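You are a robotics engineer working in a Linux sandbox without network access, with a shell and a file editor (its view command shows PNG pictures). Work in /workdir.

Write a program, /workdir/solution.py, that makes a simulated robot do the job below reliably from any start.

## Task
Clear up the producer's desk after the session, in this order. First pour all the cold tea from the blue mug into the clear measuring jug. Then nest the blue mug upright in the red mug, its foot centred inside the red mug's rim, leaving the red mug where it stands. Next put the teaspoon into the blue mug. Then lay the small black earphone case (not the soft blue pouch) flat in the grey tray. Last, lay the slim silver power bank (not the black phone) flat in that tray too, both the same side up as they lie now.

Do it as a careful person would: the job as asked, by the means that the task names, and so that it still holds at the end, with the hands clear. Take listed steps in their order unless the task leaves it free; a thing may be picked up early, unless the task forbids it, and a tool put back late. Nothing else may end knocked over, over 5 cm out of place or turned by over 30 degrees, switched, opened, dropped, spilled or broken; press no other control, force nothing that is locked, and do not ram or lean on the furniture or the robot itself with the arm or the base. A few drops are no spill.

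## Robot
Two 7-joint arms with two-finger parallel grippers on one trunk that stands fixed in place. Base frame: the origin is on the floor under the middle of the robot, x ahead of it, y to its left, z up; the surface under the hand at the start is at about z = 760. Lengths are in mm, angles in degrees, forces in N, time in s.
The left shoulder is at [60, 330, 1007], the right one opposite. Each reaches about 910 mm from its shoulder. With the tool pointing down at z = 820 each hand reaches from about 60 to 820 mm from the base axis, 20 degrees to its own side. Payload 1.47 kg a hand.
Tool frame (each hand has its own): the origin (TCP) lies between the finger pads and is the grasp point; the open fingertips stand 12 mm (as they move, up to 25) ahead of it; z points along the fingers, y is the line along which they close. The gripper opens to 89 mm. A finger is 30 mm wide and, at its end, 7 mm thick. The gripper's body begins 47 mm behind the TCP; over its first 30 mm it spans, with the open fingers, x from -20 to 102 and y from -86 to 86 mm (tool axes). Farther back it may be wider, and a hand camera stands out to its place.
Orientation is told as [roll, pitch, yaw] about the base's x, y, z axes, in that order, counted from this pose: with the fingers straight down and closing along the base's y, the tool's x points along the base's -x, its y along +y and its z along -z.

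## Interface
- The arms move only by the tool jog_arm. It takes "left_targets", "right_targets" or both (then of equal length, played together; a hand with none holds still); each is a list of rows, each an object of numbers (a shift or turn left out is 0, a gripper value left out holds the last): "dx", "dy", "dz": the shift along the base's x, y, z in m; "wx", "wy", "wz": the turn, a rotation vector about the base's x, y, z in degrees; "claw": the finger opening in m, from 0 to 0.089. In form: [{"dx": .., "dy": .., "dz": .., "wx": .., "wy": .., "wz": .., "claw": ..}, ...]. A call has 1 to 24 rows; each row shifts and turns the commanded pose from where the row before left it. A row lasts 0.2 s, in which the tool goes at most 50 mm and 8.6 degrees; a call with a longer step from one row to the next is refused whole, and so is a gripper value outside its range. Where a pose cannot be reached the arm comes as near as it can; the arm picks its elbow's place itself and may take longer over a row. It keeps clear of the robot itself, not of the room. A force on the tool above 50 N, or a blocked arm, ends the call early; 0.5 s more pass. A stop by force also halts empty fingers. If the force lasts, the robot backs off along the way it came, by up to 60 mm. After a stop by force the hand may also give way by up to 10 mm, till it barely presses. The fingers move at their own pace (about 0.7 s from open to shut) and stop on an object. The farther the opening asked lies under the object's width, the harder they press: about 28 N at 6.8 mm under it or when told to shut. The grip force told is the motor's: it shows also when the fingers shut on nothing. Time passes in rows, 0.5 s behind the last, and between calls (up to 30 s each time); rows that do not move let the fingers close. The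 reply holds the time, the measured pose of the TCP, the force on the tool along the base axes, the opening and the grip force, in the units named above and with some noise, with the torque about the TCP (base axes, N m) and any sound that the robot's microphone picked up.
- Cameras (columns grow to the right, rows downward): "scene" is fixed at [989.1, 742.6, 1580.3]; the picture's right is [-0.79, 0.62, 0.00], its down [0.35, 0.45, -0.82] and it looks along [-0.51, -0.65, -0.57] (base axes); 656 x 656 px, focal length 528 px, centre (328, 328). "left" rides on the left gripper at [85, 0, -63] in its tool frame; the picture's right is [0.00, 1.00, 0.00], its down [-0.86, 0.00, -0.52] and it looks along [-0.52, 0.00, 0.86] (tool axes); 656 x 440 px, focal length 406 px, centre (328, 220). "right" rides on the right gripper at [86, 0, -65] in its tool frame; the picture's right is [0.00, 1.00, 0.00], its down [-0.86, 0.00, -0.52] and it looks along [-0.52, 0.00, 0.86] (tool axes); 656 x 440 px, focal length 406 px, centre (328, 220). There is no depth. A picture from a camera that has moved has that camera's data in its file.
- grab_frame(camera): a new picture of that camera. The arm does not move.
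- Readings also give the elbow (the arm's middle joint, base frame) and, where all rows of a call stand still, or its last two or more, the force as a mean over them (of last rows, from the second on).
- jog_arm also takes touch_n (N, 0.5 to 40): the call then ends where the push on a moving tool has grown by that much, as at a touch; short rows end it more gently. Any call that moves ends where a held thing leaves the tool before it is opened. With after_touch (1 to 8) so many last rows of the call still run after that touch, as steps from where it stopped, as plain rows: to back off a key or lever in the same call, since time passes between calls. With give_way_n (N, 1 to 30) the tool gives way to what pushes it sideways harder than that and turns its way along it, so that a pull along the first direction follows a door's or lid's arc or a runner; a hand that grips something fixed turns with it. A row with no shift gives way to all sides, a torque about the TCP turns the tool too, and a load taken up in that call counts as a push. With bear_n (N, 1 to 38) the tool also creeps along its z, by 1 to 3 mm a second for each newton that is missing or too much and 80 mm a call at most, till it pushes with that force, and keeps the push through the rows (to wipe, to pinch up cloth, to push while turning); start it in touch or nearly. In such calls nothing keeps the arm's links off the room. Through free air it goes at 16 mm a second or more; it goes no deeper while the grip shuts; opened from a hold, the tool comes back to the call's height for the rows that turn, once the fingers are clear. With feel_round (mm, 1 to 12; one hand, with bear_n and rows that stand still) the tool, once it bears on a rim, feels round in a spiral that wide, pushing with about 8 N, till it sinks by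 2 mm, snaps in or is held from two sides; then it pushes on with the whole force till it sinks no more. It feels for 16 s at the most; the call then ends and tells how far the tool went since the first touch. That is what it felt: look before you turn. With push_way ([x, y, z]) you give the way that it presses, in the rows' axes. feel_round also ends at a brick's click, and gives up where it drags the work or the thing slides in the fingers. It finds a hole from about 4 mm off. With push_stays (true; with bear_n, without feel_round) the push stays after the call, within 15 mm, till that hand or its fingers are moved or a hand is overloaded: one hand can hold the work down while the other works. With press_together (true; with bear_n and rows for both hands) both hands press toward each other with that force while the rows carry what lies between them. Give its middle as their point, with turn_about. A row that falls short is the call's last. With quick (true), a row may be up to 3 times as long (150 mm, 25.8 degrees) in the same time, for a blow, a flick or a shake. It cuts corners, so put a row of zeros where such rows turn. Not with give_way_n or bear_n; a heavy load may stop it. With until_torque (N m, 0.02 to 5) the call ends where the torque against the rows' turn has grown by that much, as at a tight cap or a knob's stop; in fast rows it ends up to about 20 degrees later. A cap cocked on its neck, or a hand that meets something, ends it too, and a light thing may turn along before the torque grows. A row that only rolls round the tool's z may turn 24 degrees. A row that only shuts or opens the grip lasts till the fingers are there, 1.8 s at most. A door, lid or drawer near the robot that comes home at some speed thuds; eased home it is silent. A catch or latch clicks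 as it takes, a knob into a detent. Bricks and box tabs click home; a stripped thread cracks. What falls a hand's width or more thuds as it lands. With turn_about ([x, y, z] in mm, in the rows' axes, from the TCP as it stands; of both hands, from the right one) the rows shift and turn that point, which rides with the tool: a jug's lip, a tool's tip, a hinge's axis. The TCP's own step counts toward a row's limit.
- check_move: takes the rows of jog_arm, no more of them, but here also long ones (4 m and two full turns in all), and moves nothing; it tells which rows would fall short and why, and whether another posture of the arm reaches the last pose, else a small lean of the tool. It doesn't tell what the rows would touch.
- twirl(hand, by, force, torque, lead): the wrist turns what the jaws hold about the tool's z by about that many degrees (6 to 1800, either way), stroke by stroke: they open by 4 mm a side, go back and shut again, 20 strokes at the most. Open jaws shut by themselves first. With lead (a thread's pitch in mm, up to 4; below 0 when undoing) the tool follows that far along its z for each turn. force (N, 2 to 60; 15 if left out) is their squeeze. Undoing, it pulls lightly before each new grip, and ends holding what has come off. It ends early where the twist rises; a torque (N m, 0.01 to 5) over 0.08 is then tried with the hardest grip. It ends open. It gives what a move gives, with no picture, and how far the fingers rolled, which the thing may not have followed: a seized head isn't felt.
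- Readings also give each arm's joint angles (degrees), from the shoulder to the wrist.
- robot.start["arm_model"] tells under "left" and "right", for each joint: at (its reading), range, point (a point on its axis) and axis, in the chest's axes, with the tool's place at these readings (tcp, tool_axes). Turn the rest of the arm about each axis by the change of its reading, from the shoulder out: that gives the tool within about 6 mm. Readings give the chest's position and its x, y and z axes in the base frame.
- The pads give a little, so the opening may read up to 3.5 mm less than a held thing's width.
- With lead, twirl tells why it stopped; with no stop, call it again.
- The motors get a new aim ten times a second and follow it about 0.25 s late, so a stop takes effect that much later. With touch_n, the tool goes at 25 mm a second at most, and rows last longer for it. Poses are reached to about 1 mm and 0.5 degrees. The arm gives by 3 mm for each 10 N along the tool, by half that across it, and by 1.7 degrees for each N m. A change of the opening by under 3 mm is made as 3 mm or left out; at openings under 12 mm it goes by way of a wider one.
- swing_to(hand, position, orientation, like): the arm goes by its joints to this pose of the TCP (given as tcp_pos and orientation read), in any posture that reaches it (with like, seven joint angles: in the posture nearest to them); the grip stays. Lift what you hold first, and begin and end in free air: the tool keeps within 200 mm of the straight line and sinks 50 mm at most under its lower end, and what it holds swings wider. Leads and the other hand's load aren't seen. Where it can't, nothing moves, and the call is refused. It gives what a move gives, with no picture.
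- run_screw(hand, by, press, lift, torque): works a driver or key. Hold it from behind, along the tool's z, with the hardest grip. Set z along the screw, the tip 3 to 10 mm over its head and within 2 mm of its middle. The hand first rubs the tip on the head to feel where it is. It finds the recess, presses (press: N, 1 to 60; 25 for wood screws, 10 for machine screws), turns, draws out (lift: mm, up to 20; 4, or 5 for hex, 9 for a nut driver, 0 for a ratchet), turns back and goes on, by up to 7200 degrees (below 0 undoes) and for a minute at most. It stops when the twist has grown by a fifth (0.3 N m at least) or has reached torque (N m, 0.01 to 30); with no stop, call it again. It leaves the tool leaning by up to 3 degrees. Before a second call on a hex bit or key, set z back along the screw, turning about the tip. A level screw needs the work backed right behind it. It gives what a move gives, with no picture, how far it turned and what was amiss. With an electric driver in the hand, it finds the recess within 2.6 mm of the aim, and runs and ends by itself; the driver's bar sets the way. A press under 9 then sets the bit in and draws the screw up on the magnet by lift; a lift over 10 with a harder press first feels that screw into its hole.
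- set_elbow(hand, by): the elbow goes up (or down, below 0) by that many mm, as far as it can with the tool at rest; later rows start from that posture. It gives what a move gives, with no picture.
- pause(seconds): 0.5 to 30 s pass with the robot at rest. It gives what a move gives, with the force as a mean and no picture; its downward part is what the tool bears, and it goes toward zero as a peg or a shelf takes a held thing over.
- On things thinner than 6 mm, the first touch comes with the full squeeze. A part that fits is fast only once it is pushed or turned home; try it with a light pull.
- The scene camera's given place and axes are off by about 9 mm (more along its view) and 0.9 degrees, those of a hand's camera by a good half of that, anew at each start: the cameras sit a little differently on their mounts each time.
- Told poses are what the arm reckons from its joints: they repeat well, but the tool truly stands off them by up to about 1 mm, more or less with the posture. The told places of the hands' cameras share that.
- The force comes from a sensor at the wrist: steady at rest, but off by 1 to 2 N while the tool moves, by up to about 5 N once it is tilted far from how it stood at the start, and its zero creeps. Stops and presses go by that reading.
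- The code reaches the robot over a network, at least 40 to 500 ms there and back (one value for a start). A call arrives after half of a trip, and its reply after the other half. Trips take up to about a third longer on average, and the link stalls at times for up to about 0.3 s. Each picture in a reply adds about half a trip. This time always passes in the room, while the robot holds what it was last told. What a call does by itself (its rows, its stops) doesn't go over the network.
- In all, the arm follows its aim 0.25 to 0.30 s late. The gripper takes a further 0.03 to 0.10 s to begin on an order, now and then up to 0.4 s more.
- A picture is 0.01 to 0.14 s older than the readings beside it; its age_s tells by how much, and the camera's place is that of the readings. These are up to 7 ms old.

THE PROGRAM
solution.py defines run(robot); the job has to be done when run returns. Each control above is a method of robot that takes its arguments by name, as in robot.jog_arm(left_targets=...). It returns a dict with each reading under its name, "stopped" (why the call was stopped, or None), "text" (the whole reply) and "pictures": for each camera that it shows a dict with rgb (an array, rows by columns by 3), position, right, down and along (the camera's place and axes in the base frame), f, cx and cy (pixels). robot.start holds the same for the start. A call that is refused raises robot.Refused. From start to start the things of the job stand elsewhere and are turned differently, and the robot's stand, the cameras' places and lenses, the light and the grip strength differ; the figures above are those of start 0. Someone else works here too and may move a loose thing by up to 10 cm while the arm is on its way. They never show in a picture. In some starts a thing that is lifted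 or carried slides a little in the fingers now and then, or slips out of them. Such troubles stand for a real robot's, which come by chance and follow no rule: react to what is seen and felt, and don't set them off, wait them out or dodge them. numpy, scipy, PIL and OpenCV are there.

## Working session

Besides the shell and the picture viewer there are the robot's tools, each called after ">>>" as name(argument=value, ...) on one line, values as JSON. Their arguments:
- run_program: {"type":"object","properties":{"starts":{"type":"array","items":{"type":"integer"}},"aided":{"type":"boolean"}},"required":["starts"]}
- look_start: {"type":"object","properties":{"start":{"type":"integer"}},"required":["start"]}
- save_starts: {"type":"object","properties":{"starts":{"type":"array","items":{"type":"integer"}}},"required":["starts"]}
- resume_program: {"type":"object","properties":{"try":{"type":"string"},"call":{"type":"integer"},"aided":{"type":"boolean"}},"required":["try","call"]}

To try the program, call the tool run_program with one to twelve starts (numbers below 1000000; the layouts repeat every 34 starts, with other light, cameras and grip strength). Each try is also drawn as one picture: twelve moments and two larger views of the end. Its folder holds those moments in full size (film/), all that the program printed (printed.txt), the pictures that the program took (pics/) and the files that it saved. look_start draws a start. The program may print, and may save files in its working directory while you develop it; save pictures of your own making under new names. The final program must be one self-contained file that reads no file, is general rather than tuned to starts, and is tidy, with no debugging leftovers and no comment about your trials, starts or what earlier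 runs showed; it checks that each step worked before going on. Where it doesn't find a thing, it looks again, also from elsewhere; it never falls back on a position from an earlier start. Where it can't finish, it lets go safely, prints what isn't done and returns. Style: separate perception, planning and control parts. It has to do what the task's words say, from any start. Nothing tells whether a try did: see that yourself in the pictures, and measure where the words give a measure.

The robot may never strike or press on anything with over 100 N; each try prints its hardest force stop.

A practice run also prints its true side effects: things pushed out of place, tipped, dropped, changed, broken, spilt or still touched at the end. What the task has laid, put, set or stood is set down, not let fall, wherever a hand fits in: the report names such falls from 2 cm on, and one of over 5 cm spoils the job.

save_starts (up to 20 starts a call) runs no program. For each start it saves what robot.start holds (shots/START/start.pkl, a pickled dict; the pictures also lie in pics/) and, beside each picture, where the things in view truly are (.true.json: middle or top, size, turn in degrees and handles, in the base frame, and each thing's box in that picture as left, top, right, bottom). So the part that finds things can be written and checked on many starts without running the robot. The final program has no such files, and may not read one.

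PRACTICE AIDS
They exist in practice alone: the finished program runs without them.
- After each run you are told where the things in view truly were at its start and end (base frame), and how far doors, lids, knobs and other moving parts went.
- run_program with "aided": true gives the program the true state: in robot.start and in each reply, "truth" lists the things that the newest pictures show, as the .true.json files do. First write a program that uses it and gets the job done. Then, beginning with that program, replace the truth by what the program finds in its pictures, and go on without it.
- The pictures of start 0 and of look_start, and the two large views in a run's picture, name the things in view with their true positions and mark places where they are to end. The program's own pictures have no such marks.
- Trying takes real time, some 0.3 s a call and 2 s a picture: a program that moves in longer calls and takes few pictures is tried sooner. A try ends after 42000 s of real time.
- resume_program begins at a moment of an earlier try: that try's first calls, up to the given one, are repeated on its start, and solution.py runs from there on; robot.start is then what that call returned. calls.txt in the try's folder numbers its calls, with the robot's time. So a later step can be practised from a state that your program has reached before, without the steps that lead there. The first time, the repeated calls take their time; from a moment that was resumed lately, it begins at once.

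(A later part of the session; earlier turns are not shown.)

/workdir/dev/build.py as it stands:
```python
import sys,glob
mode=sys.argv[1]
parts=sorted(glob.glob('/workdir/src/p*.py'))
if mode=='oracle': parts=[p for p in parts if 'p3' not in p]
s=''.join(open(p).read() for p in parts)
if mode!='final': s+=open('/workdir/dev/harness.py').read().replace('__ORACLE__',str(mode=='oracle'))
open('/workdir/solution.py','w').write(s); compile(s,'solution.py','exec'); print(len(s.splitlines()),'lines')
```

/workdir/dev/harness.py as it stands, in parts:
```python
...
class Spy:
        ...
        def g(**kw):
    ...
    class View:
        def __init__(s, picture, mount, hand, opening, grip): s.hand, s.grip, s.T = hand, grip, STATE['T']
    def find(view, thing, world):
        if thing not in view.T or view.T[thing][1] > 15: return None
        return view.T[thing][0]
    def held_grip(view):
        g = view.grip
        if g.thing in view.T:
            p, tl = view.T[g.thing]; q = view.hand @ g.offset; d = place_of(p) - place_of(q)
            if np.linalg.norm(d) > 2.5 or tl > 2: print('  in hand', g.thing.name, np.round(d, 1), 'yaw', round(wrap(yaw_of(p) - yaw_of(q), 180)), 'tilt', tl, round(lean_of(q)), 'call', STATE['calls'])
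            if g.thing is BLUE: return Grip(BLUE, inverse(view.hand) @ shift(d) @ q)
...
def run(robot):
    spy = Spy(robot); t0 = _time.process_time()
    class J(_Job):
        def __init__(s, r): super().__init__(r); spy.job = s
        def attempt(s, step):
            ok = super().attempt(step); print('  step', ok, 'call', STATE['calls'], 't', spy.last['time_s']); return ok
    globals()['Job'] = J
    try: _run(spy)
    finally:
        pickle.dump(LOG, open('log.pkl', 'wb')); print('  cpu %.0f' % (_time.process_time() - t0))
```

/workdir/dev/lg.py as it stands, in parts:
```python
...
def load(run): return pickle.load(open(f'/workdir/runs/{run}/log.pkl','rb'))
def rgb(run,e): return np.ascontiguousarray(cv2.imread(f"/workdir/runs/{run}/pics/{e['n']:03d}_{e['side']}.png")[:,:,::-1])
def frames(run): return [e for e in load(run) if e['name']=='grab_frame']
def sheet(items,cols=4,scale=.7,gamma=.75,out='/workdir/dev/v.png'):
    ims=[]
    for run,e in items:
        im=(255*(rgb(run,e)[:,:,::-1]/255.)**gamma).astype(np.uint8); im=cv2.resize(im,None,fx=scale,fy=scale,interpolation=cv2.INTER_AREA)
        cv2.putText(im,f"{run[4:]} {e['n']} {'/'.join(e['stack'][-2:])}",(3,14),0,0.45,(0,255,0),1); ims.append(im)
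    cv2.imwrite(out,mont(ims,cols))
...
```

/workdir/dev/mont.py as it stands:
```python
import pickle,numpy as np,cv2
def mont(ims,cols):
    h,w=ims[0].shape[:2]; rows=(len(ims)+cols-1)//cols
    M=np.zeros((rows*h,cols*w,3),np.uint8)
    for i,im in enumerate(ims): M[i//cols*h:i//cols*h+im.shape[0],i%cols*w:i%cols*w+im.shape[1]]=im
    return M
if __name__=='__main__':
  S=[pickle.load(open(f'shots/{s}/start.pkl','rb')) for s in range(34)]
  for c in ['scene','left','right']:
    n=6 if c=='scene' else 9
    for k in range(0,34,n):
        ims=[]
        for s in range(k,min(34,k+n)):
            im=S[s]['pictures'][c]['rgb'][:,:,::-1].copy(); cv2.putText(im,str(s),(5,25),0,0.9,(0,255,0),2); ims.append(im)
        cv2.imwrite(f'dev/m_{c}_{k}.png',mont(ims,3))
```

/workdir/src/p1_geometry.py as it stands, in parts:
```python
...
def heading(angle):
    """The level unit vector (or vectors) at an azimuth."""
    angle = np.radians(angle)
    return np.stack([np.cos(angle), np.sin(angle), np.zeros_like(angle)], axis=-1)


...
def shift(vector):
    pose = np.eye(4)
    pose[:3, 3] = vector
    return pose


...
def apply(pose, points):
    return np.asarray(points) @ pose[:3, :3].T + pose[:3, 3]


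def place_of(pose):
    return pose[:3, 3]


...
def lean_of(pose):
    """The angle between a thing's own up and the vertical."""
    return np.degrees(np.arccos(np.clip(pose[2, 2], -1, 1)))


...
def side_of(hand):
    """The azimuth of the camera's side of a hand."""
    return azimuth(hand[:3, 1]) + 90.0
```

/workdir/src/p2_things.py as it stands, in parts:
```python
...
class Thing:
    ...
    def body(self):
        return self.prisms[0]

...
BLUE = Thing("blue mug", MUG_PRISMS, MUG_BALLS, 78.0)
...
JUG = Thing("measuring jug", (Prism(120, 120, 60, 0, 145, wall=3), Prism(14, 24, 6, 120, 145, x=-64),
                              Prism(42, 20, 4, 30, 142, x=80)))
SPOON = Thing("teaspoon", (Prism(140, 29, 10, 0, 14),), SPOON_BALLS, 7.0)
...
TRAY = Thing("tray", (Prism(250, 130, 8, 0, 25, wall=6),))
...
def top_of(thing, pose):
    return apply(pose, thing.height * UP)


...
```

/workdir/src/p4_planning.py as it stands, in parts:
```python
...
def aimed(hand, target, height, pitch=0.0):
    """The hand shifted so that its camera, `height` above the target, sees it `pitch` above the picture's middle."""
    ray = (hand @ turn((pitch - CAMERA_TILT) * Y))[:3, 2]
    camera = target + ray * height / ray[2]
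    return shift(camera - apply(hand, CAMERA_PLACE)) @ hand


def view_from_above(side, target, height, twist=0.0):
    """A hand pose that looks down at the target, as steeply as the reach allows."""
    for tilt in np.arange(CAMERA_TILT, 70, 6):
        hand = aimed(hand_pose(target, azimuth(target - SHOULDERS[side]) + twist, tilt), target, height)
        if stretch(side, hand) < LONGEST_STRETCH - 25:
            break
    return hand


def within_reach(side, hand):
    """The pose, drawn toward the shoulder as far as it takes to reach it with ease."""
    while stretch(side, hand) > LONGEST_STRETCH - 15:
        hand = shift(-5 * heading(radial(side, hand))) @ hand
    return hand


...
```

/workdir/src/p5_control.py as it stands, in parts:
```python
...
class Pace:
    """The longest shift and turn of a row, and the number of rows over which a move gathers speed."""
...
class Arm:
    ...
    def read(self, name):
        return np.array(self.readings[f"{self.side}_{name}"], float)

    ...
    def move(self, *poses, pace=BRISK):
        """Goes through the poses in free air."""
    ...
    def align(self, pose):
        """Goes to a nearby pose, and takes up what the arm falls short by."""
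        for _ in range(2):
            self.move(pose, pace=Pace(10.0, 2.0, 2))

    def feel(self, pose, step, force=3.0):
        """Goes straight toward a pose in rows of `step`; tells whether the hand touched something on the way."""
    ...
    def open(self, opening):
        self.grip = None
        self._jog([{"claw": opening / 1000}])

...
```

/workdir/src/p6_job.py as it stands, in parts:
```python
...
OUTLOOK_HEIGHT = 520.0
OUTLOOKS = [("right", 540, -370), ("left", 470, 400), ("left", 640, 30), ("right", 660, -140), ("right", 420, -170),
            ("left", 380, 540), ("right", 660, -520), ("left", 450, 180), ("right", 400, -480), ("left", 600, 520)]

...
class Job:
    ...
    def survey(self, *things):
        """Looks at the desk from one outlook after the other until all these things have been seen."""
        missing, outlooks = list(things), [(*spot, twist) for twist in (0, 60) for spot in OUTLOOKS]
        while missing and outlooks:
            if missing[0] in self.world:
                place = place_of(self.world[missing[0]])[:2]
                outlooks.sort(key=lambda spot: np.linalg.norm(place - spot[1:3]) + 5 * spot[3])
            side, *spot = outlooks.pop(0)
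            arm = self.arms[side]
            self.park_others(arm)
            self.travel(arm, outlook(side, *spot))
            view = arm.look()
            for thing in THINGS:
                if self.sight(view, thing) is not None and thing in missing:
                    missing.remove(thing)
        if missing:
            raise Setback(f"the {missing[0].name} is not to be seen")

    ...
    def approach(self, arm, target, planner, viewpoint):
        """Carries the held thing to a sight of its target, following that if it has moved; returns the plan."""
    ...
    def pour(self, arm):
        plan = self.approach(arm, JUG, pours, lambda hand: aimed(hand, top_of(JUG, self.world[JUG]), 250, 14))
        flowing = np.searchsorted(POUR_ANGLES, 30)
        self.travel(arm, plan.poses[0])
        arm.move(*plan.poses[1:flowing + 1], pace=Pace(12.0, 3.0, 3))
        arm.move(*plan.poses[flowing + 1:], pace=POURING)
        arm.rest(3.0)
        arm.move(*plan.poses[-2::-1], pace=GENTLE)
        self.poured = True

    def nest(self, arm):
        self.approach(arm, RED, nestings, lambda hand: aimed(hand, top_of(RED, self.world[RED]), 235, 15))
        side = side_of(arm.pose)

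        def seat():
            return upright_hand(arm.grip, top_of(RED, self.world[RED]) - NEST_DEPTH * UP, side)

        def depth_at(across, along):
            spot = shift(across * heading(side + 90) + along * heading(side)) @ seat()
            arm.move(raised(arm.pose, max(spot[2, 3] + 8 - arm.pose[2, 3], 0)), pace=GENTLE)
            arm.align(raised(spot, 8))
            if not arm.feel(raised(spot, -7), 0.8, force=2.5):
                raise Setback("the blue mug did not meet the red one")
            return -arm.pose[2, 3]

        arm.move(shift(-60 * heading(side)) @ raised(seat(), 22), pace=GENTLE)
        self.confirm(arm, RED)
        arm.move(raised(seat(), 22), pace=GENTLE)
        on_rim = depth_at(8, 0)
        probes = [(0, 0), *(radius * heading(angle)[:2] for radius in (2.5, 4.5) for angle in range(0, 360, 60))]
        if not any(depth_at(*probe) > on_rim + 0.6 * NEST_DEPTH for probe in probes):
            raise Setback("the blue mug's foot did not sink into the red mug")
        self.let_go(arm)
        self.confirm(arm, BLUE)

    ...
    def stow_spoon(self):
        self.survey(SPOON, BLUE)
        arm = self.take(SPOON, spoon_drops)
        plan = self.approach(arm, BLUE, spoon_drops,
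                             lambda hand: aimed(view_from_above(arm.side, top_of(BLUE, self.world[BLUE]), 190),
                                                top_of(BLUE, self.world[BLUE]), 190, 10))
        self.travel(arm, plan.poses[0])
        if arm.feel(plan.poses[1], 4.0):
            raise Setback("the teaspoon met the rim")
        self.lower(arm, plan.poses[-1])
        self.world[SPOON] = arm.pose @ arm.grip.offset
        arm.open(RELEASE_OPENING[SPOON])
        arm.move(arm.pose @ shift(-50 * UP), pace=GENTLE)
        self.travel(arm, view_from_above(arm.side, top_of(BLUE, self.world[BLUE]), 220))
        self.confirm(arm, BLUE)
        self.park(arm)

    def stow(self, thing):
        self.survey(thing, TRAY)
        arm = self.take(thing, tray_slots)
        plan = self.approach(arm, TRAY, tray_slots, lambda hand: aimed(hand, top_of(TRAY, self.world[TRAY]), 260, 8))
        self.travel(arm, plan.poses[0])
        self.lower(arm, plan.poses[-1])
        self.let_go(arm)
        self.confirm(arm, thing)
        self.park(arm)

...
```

View /workdir/dev/v.png

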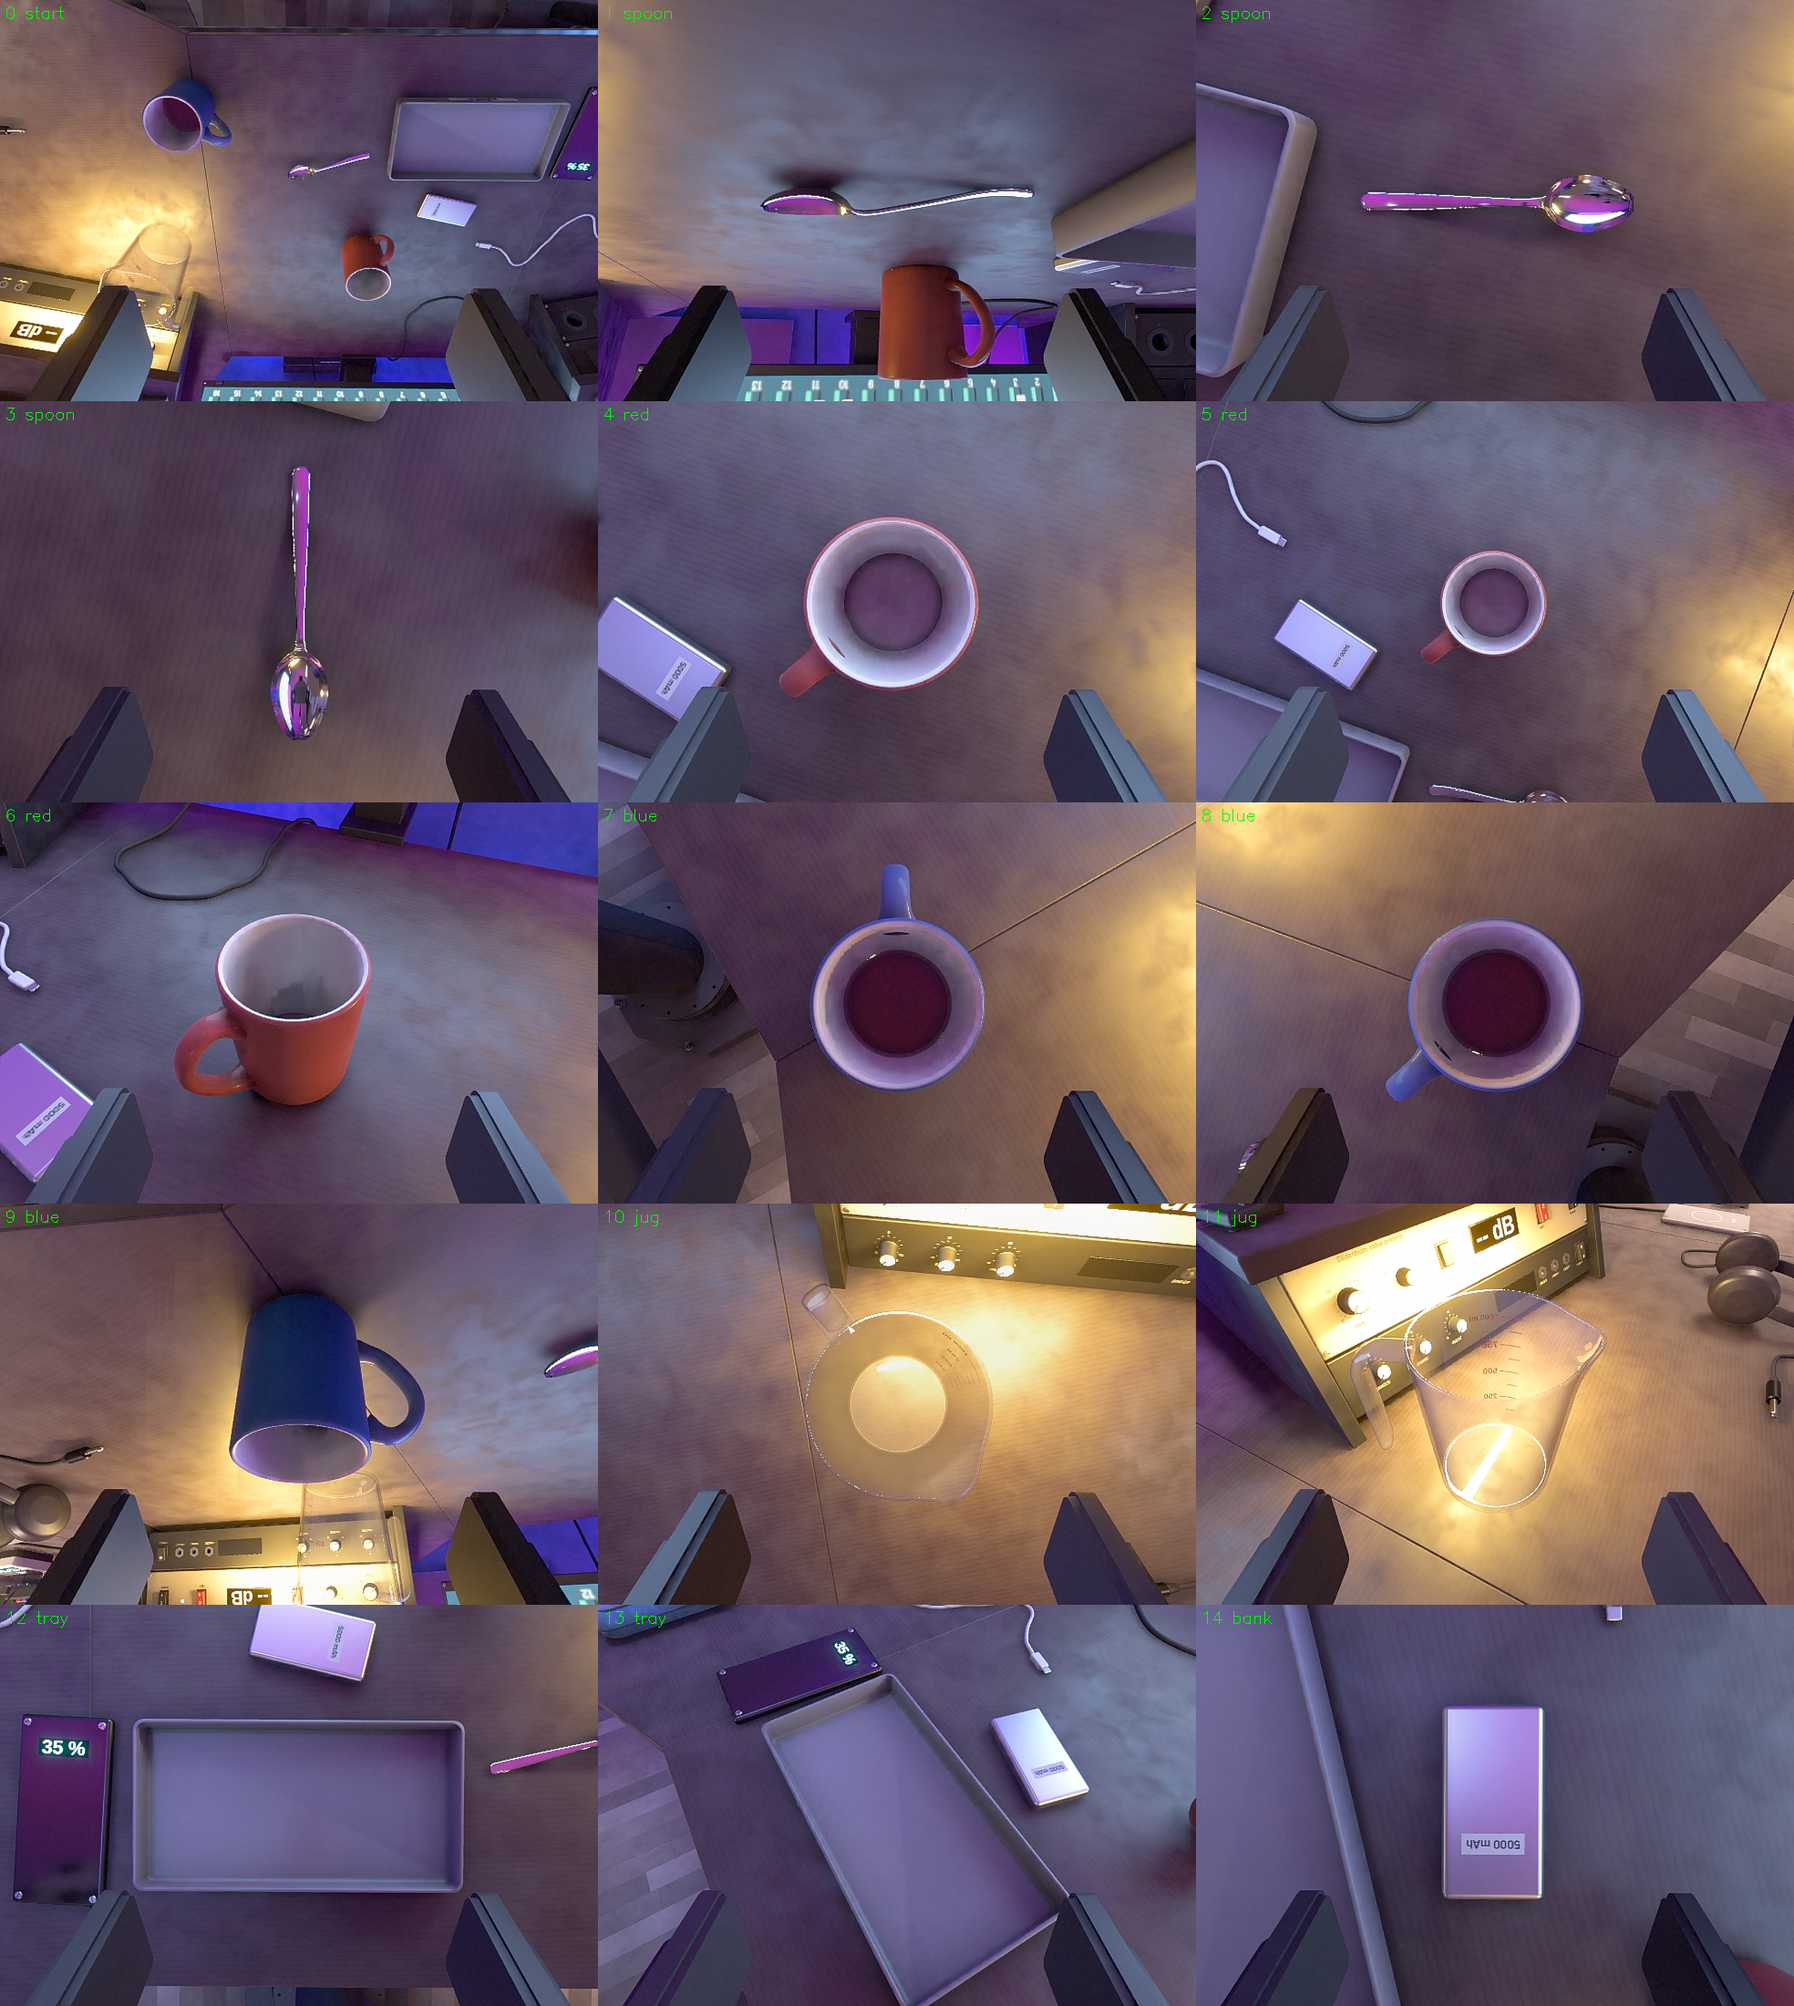

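```bash
cd /workdir && ls runs/009_start1/pics | grep png | tr '\n' ' '; python - <<'E'
s=open('dev/lg.py').read()
s=s.replace('''cv2.imread(f"/workdir/runs/{run}/pics/{e['n']:03d}_{e['side']}.png")''',"cv2.imread(e['file'])")
s=s.replace("def frames(run): return [e for e in load(run) if e['name']=='grab_frame']",'''def frames(run):
    E=[e for e in load(run) if e['name']=='grab_frame']
    F=sorted((f for f in glob.glob(f'/workdir/runs/{run}/pics/*.png') if not f.split('/')[-1].startswith('000_')),key=lambda f:int(f.split('/')[-1].split('_')[0]))
    assert len(E)==len(F),(len(E),len(F))
    for e,f in zip(E,F): e['file']=f; e['run']=run; assert e['side'] in f.split('/')[-1]
    return E''')
s=s.replace("cols=4,scale=.7","cols=5,scale=.5")
open('dev/lg.py','w').write(s)
E
python dev/lg.py s 009_start1 25 200
```

```text
000_left.png 000_right.png 000_scene.png 005_right.png 008_right.png 012_right.png 016_right.png 021_left.png 025_left.png 029_left.png 034_right.png 040_right.png 043_right.png 057_right.png 077_right.png 081_right.png 097_right.png 103_right.png 110_right.png 113_right.png 129_right.png 146_right.png 150_left.png 155_left.png 158_left.png 169_left.png 181_left.png 185_left.png 192_left.png 195_left.png 208_left.png 220_left.png 
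```

View /workdir/dev/v.png

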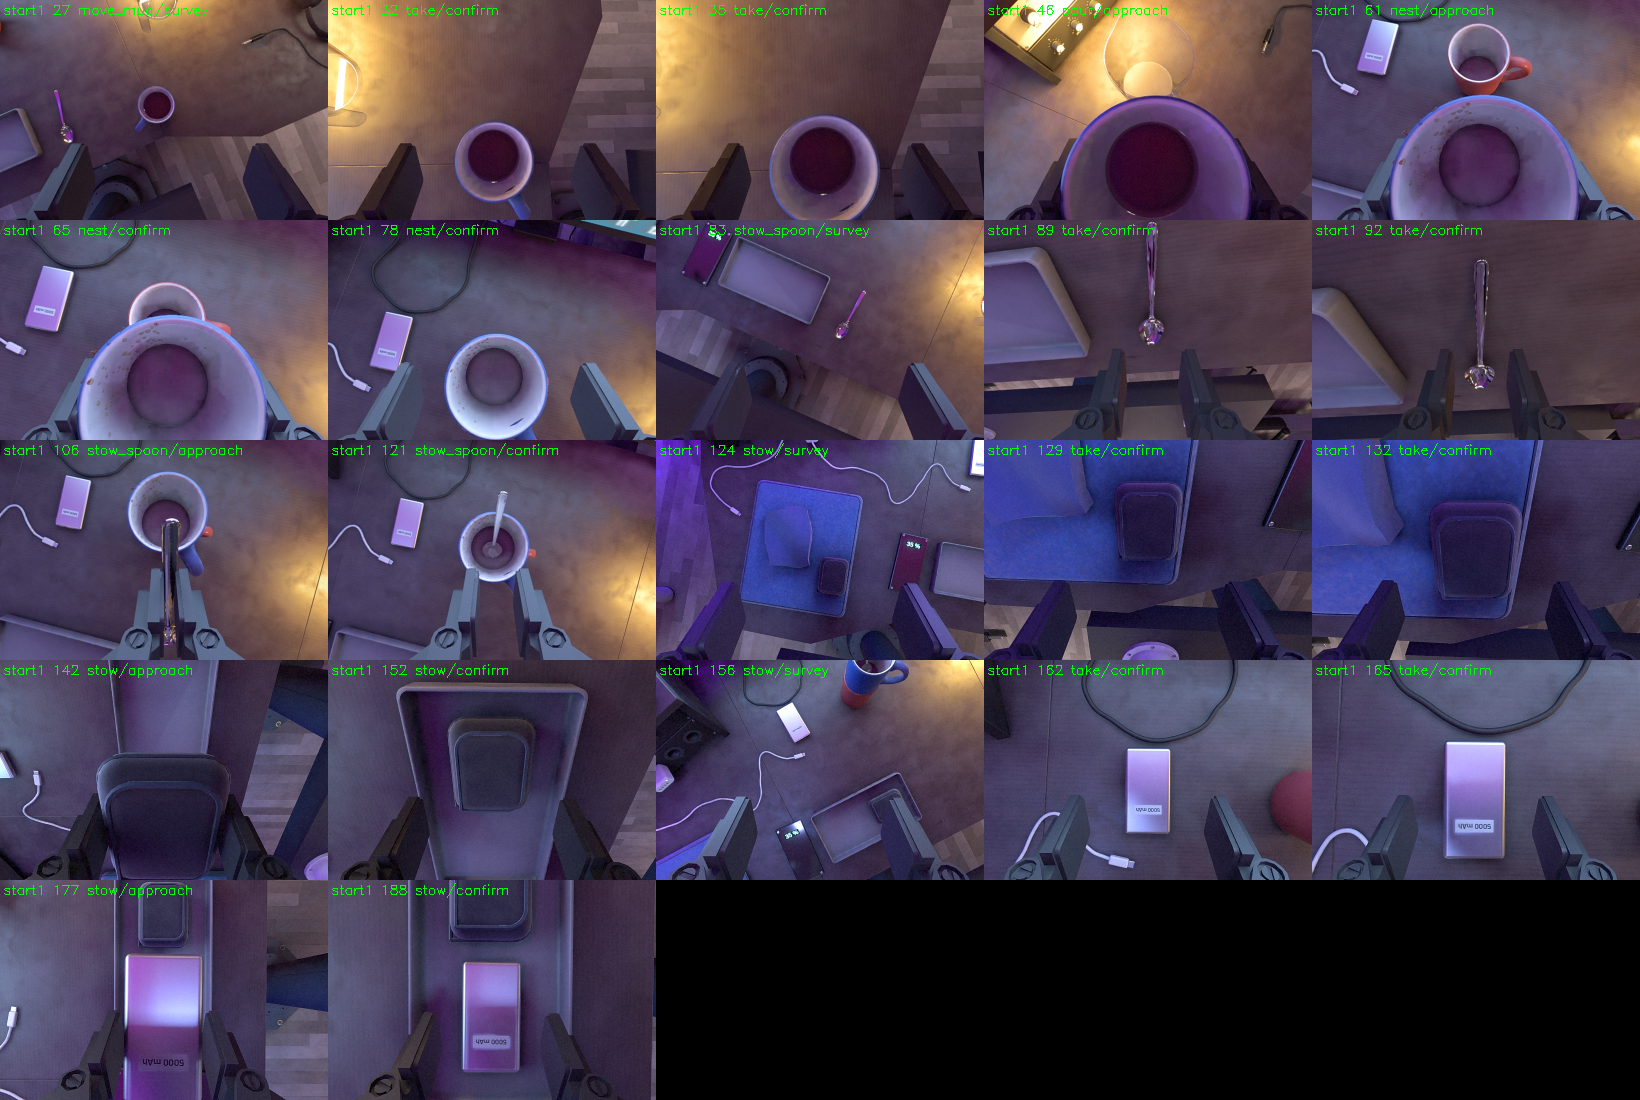

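```bash
cd /workdir && python - <<'E'
s=open('src/p6_job.py').read()
s=s.replace('''        missing, outlooks = list(things), [(*spot, twist) for twist in (0, 60) for spot in OUTLOOKS]
        while missing and outlooks:
            if missing[0] in self.world:
                place = place_of(self.world[missing[0]])[:2]
                outlooks.sort(key=lambda spot: np.linalg.norm(place - spot[1:3]) + 5 * spot[3])
''','''        missing, outlooks = list(things), [(*spot, twist) for twist in (0, 60) for spot in OUTLOOKS]
        while missing and outlooks:
            places = np.array([place_of(self.world[thing])[:2] for thing in missing if thing in self.world])
            if len(places):
                outlooks.sort(key=lambda spot: np.linalg.norm(places - spot[1:3], axis=1).max() + 5 * spot[3])
''')
s=s.replace('''OUTLOOKS = [("right", 540, -370), ("left", 470, 400), ("left", 640, 30), ("right", 660, -140), ("right", 420, -170),
            ("left", 380, 540), ("right", 660, -520), ("left", 450, 180), ("right", 400, -480), ("left", 600, 520)]''','''OUTLOOKS = [("right", 570, -350), ("left", 440, 380), ("left", 610, 30), ("right", 600, -130), ("right", 440, -170),
            ("left", 450, 200), ("right", 680, -480), ("left", 380, 540), ("right", 400, -480), ("left", 600, 520)]''')
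s=s.replace("self.world[JUG]), 250, 14))","self.world[JUG]), 275, 14))")
s=s.replace("shift(-60 * heading(side))","shift(-72 * heading(side))")
s=s.replace('''        plan = self.approach(arm, TRAY, tray_slots, lambda hand: aimed(hand, top_of(TRAY, self.world[TRAY]), 260, 8))
''','''        plan = self.approach(arm, TRAY, tray_slots, lambda hand: tray_viewpoint(self.world[TRAY], hand))
''')
s=s.replace('''                             lambda hand: aimed(view_from_above(arm.side, top_of(BLUE, self.world[BLUE]), 190),
                                                top_of(BLUE, self.world[BLUE]), 190, 10))''','''                             lambda _: view_from_above(arm.side, top_of(BLUE, self.world[BLUE]), 200, pitch=12))''')
s=s.replace("top_of(BLUE, self.world[BLUE]), 220))","top_of(BLUE, self.world[BLUE]), 240, pitch=8))")
open('src/p6_job.py','w').write(s)
s=open('src/p4_planning.py').read()
s=s.replace("def view_from_above(side, target, height, twist=0.0):","def view_from_above(side, target, height, twist=0.0, pitch=0.0):")
s=s.replace("+ twist, tilt), target, height)","+ twist, tilt), target, height, pitch)")
s=s.replace('''def within_reach(''','''def tray_viewpoint(tray, hand):
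    """The hand shifted so that its camera sees an end of the tray past the held thing."""
    ends = apply(tray, [[way * TRAY.body.length / 2, 0, TRAY.height] for way in (-1, 1)])
    return aimed(hand, ends[np.argmax(ends @ heading(side_of(hand)))], 200, 17)


def within_reach(''')
open('src/p4_planning.py','w').write(s)
s=open('src/p5_control.py').read()
s=s.replace('''        for _ in range(2):
            self.move(pose, pace=Pace(10.0, 2.0, 2))
''','''        for _ in range(2):
            if np.linalg.norm(place_of(pose) - place_of(self.pose)) > 0.7:
                self.move(pose, pace=Pace(10.0, 2.0, 2))
''')
open('src/p5_control.py','w').write(s)
s=open('dev/harness.py').read()
s=s.replace("s.hand, s.grip, s.T = hand, grip, STATE['T']","s.hand, s.grip, s.T, s.p = hand, grip, STATE['T'], picture")
s=s.replace("        return view.T[thing][0]\n","""        p = view.p; d = top_of(thing, view.T[thing][0]) - p['position']; u, v = 406 * d @ p['right'] / (d @ p['along']), 406 * d @ p['down'] / (d @ p['along'])
        if 'survey' in STATE['e']['stack'] and (abs(u) > 280 or abs(v) > 175 or (v > 60 and abs(u) > 130)): return None
        return view.T[thing][0]
""")
s=s.replace("if np.linalg.norm(d) > 2.5 or tl > 2: print","if np.linalg.norm(d) > (8 if g.thing is SPOON else 2.5) or abs(tl - lean_of(q)) > 2.5: print")
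s=s.replace("print('  step', ok, 'call', STATE['calls'], 't', spy.last['time_s']); return ok","STATE.setdefault('steps', []).append(STATE['calls']); return ok")
s=s.replace("print('  cpu %.0f' % (_time.process_time() - t0))","print('  steps', STATE.get('steps'), 'cpu %.0f' % (_time.process_time() - t0))")
open('dev/harness.py','w').write(s)
E
python dev/build.py oracle
```

```text
1023 lines
```

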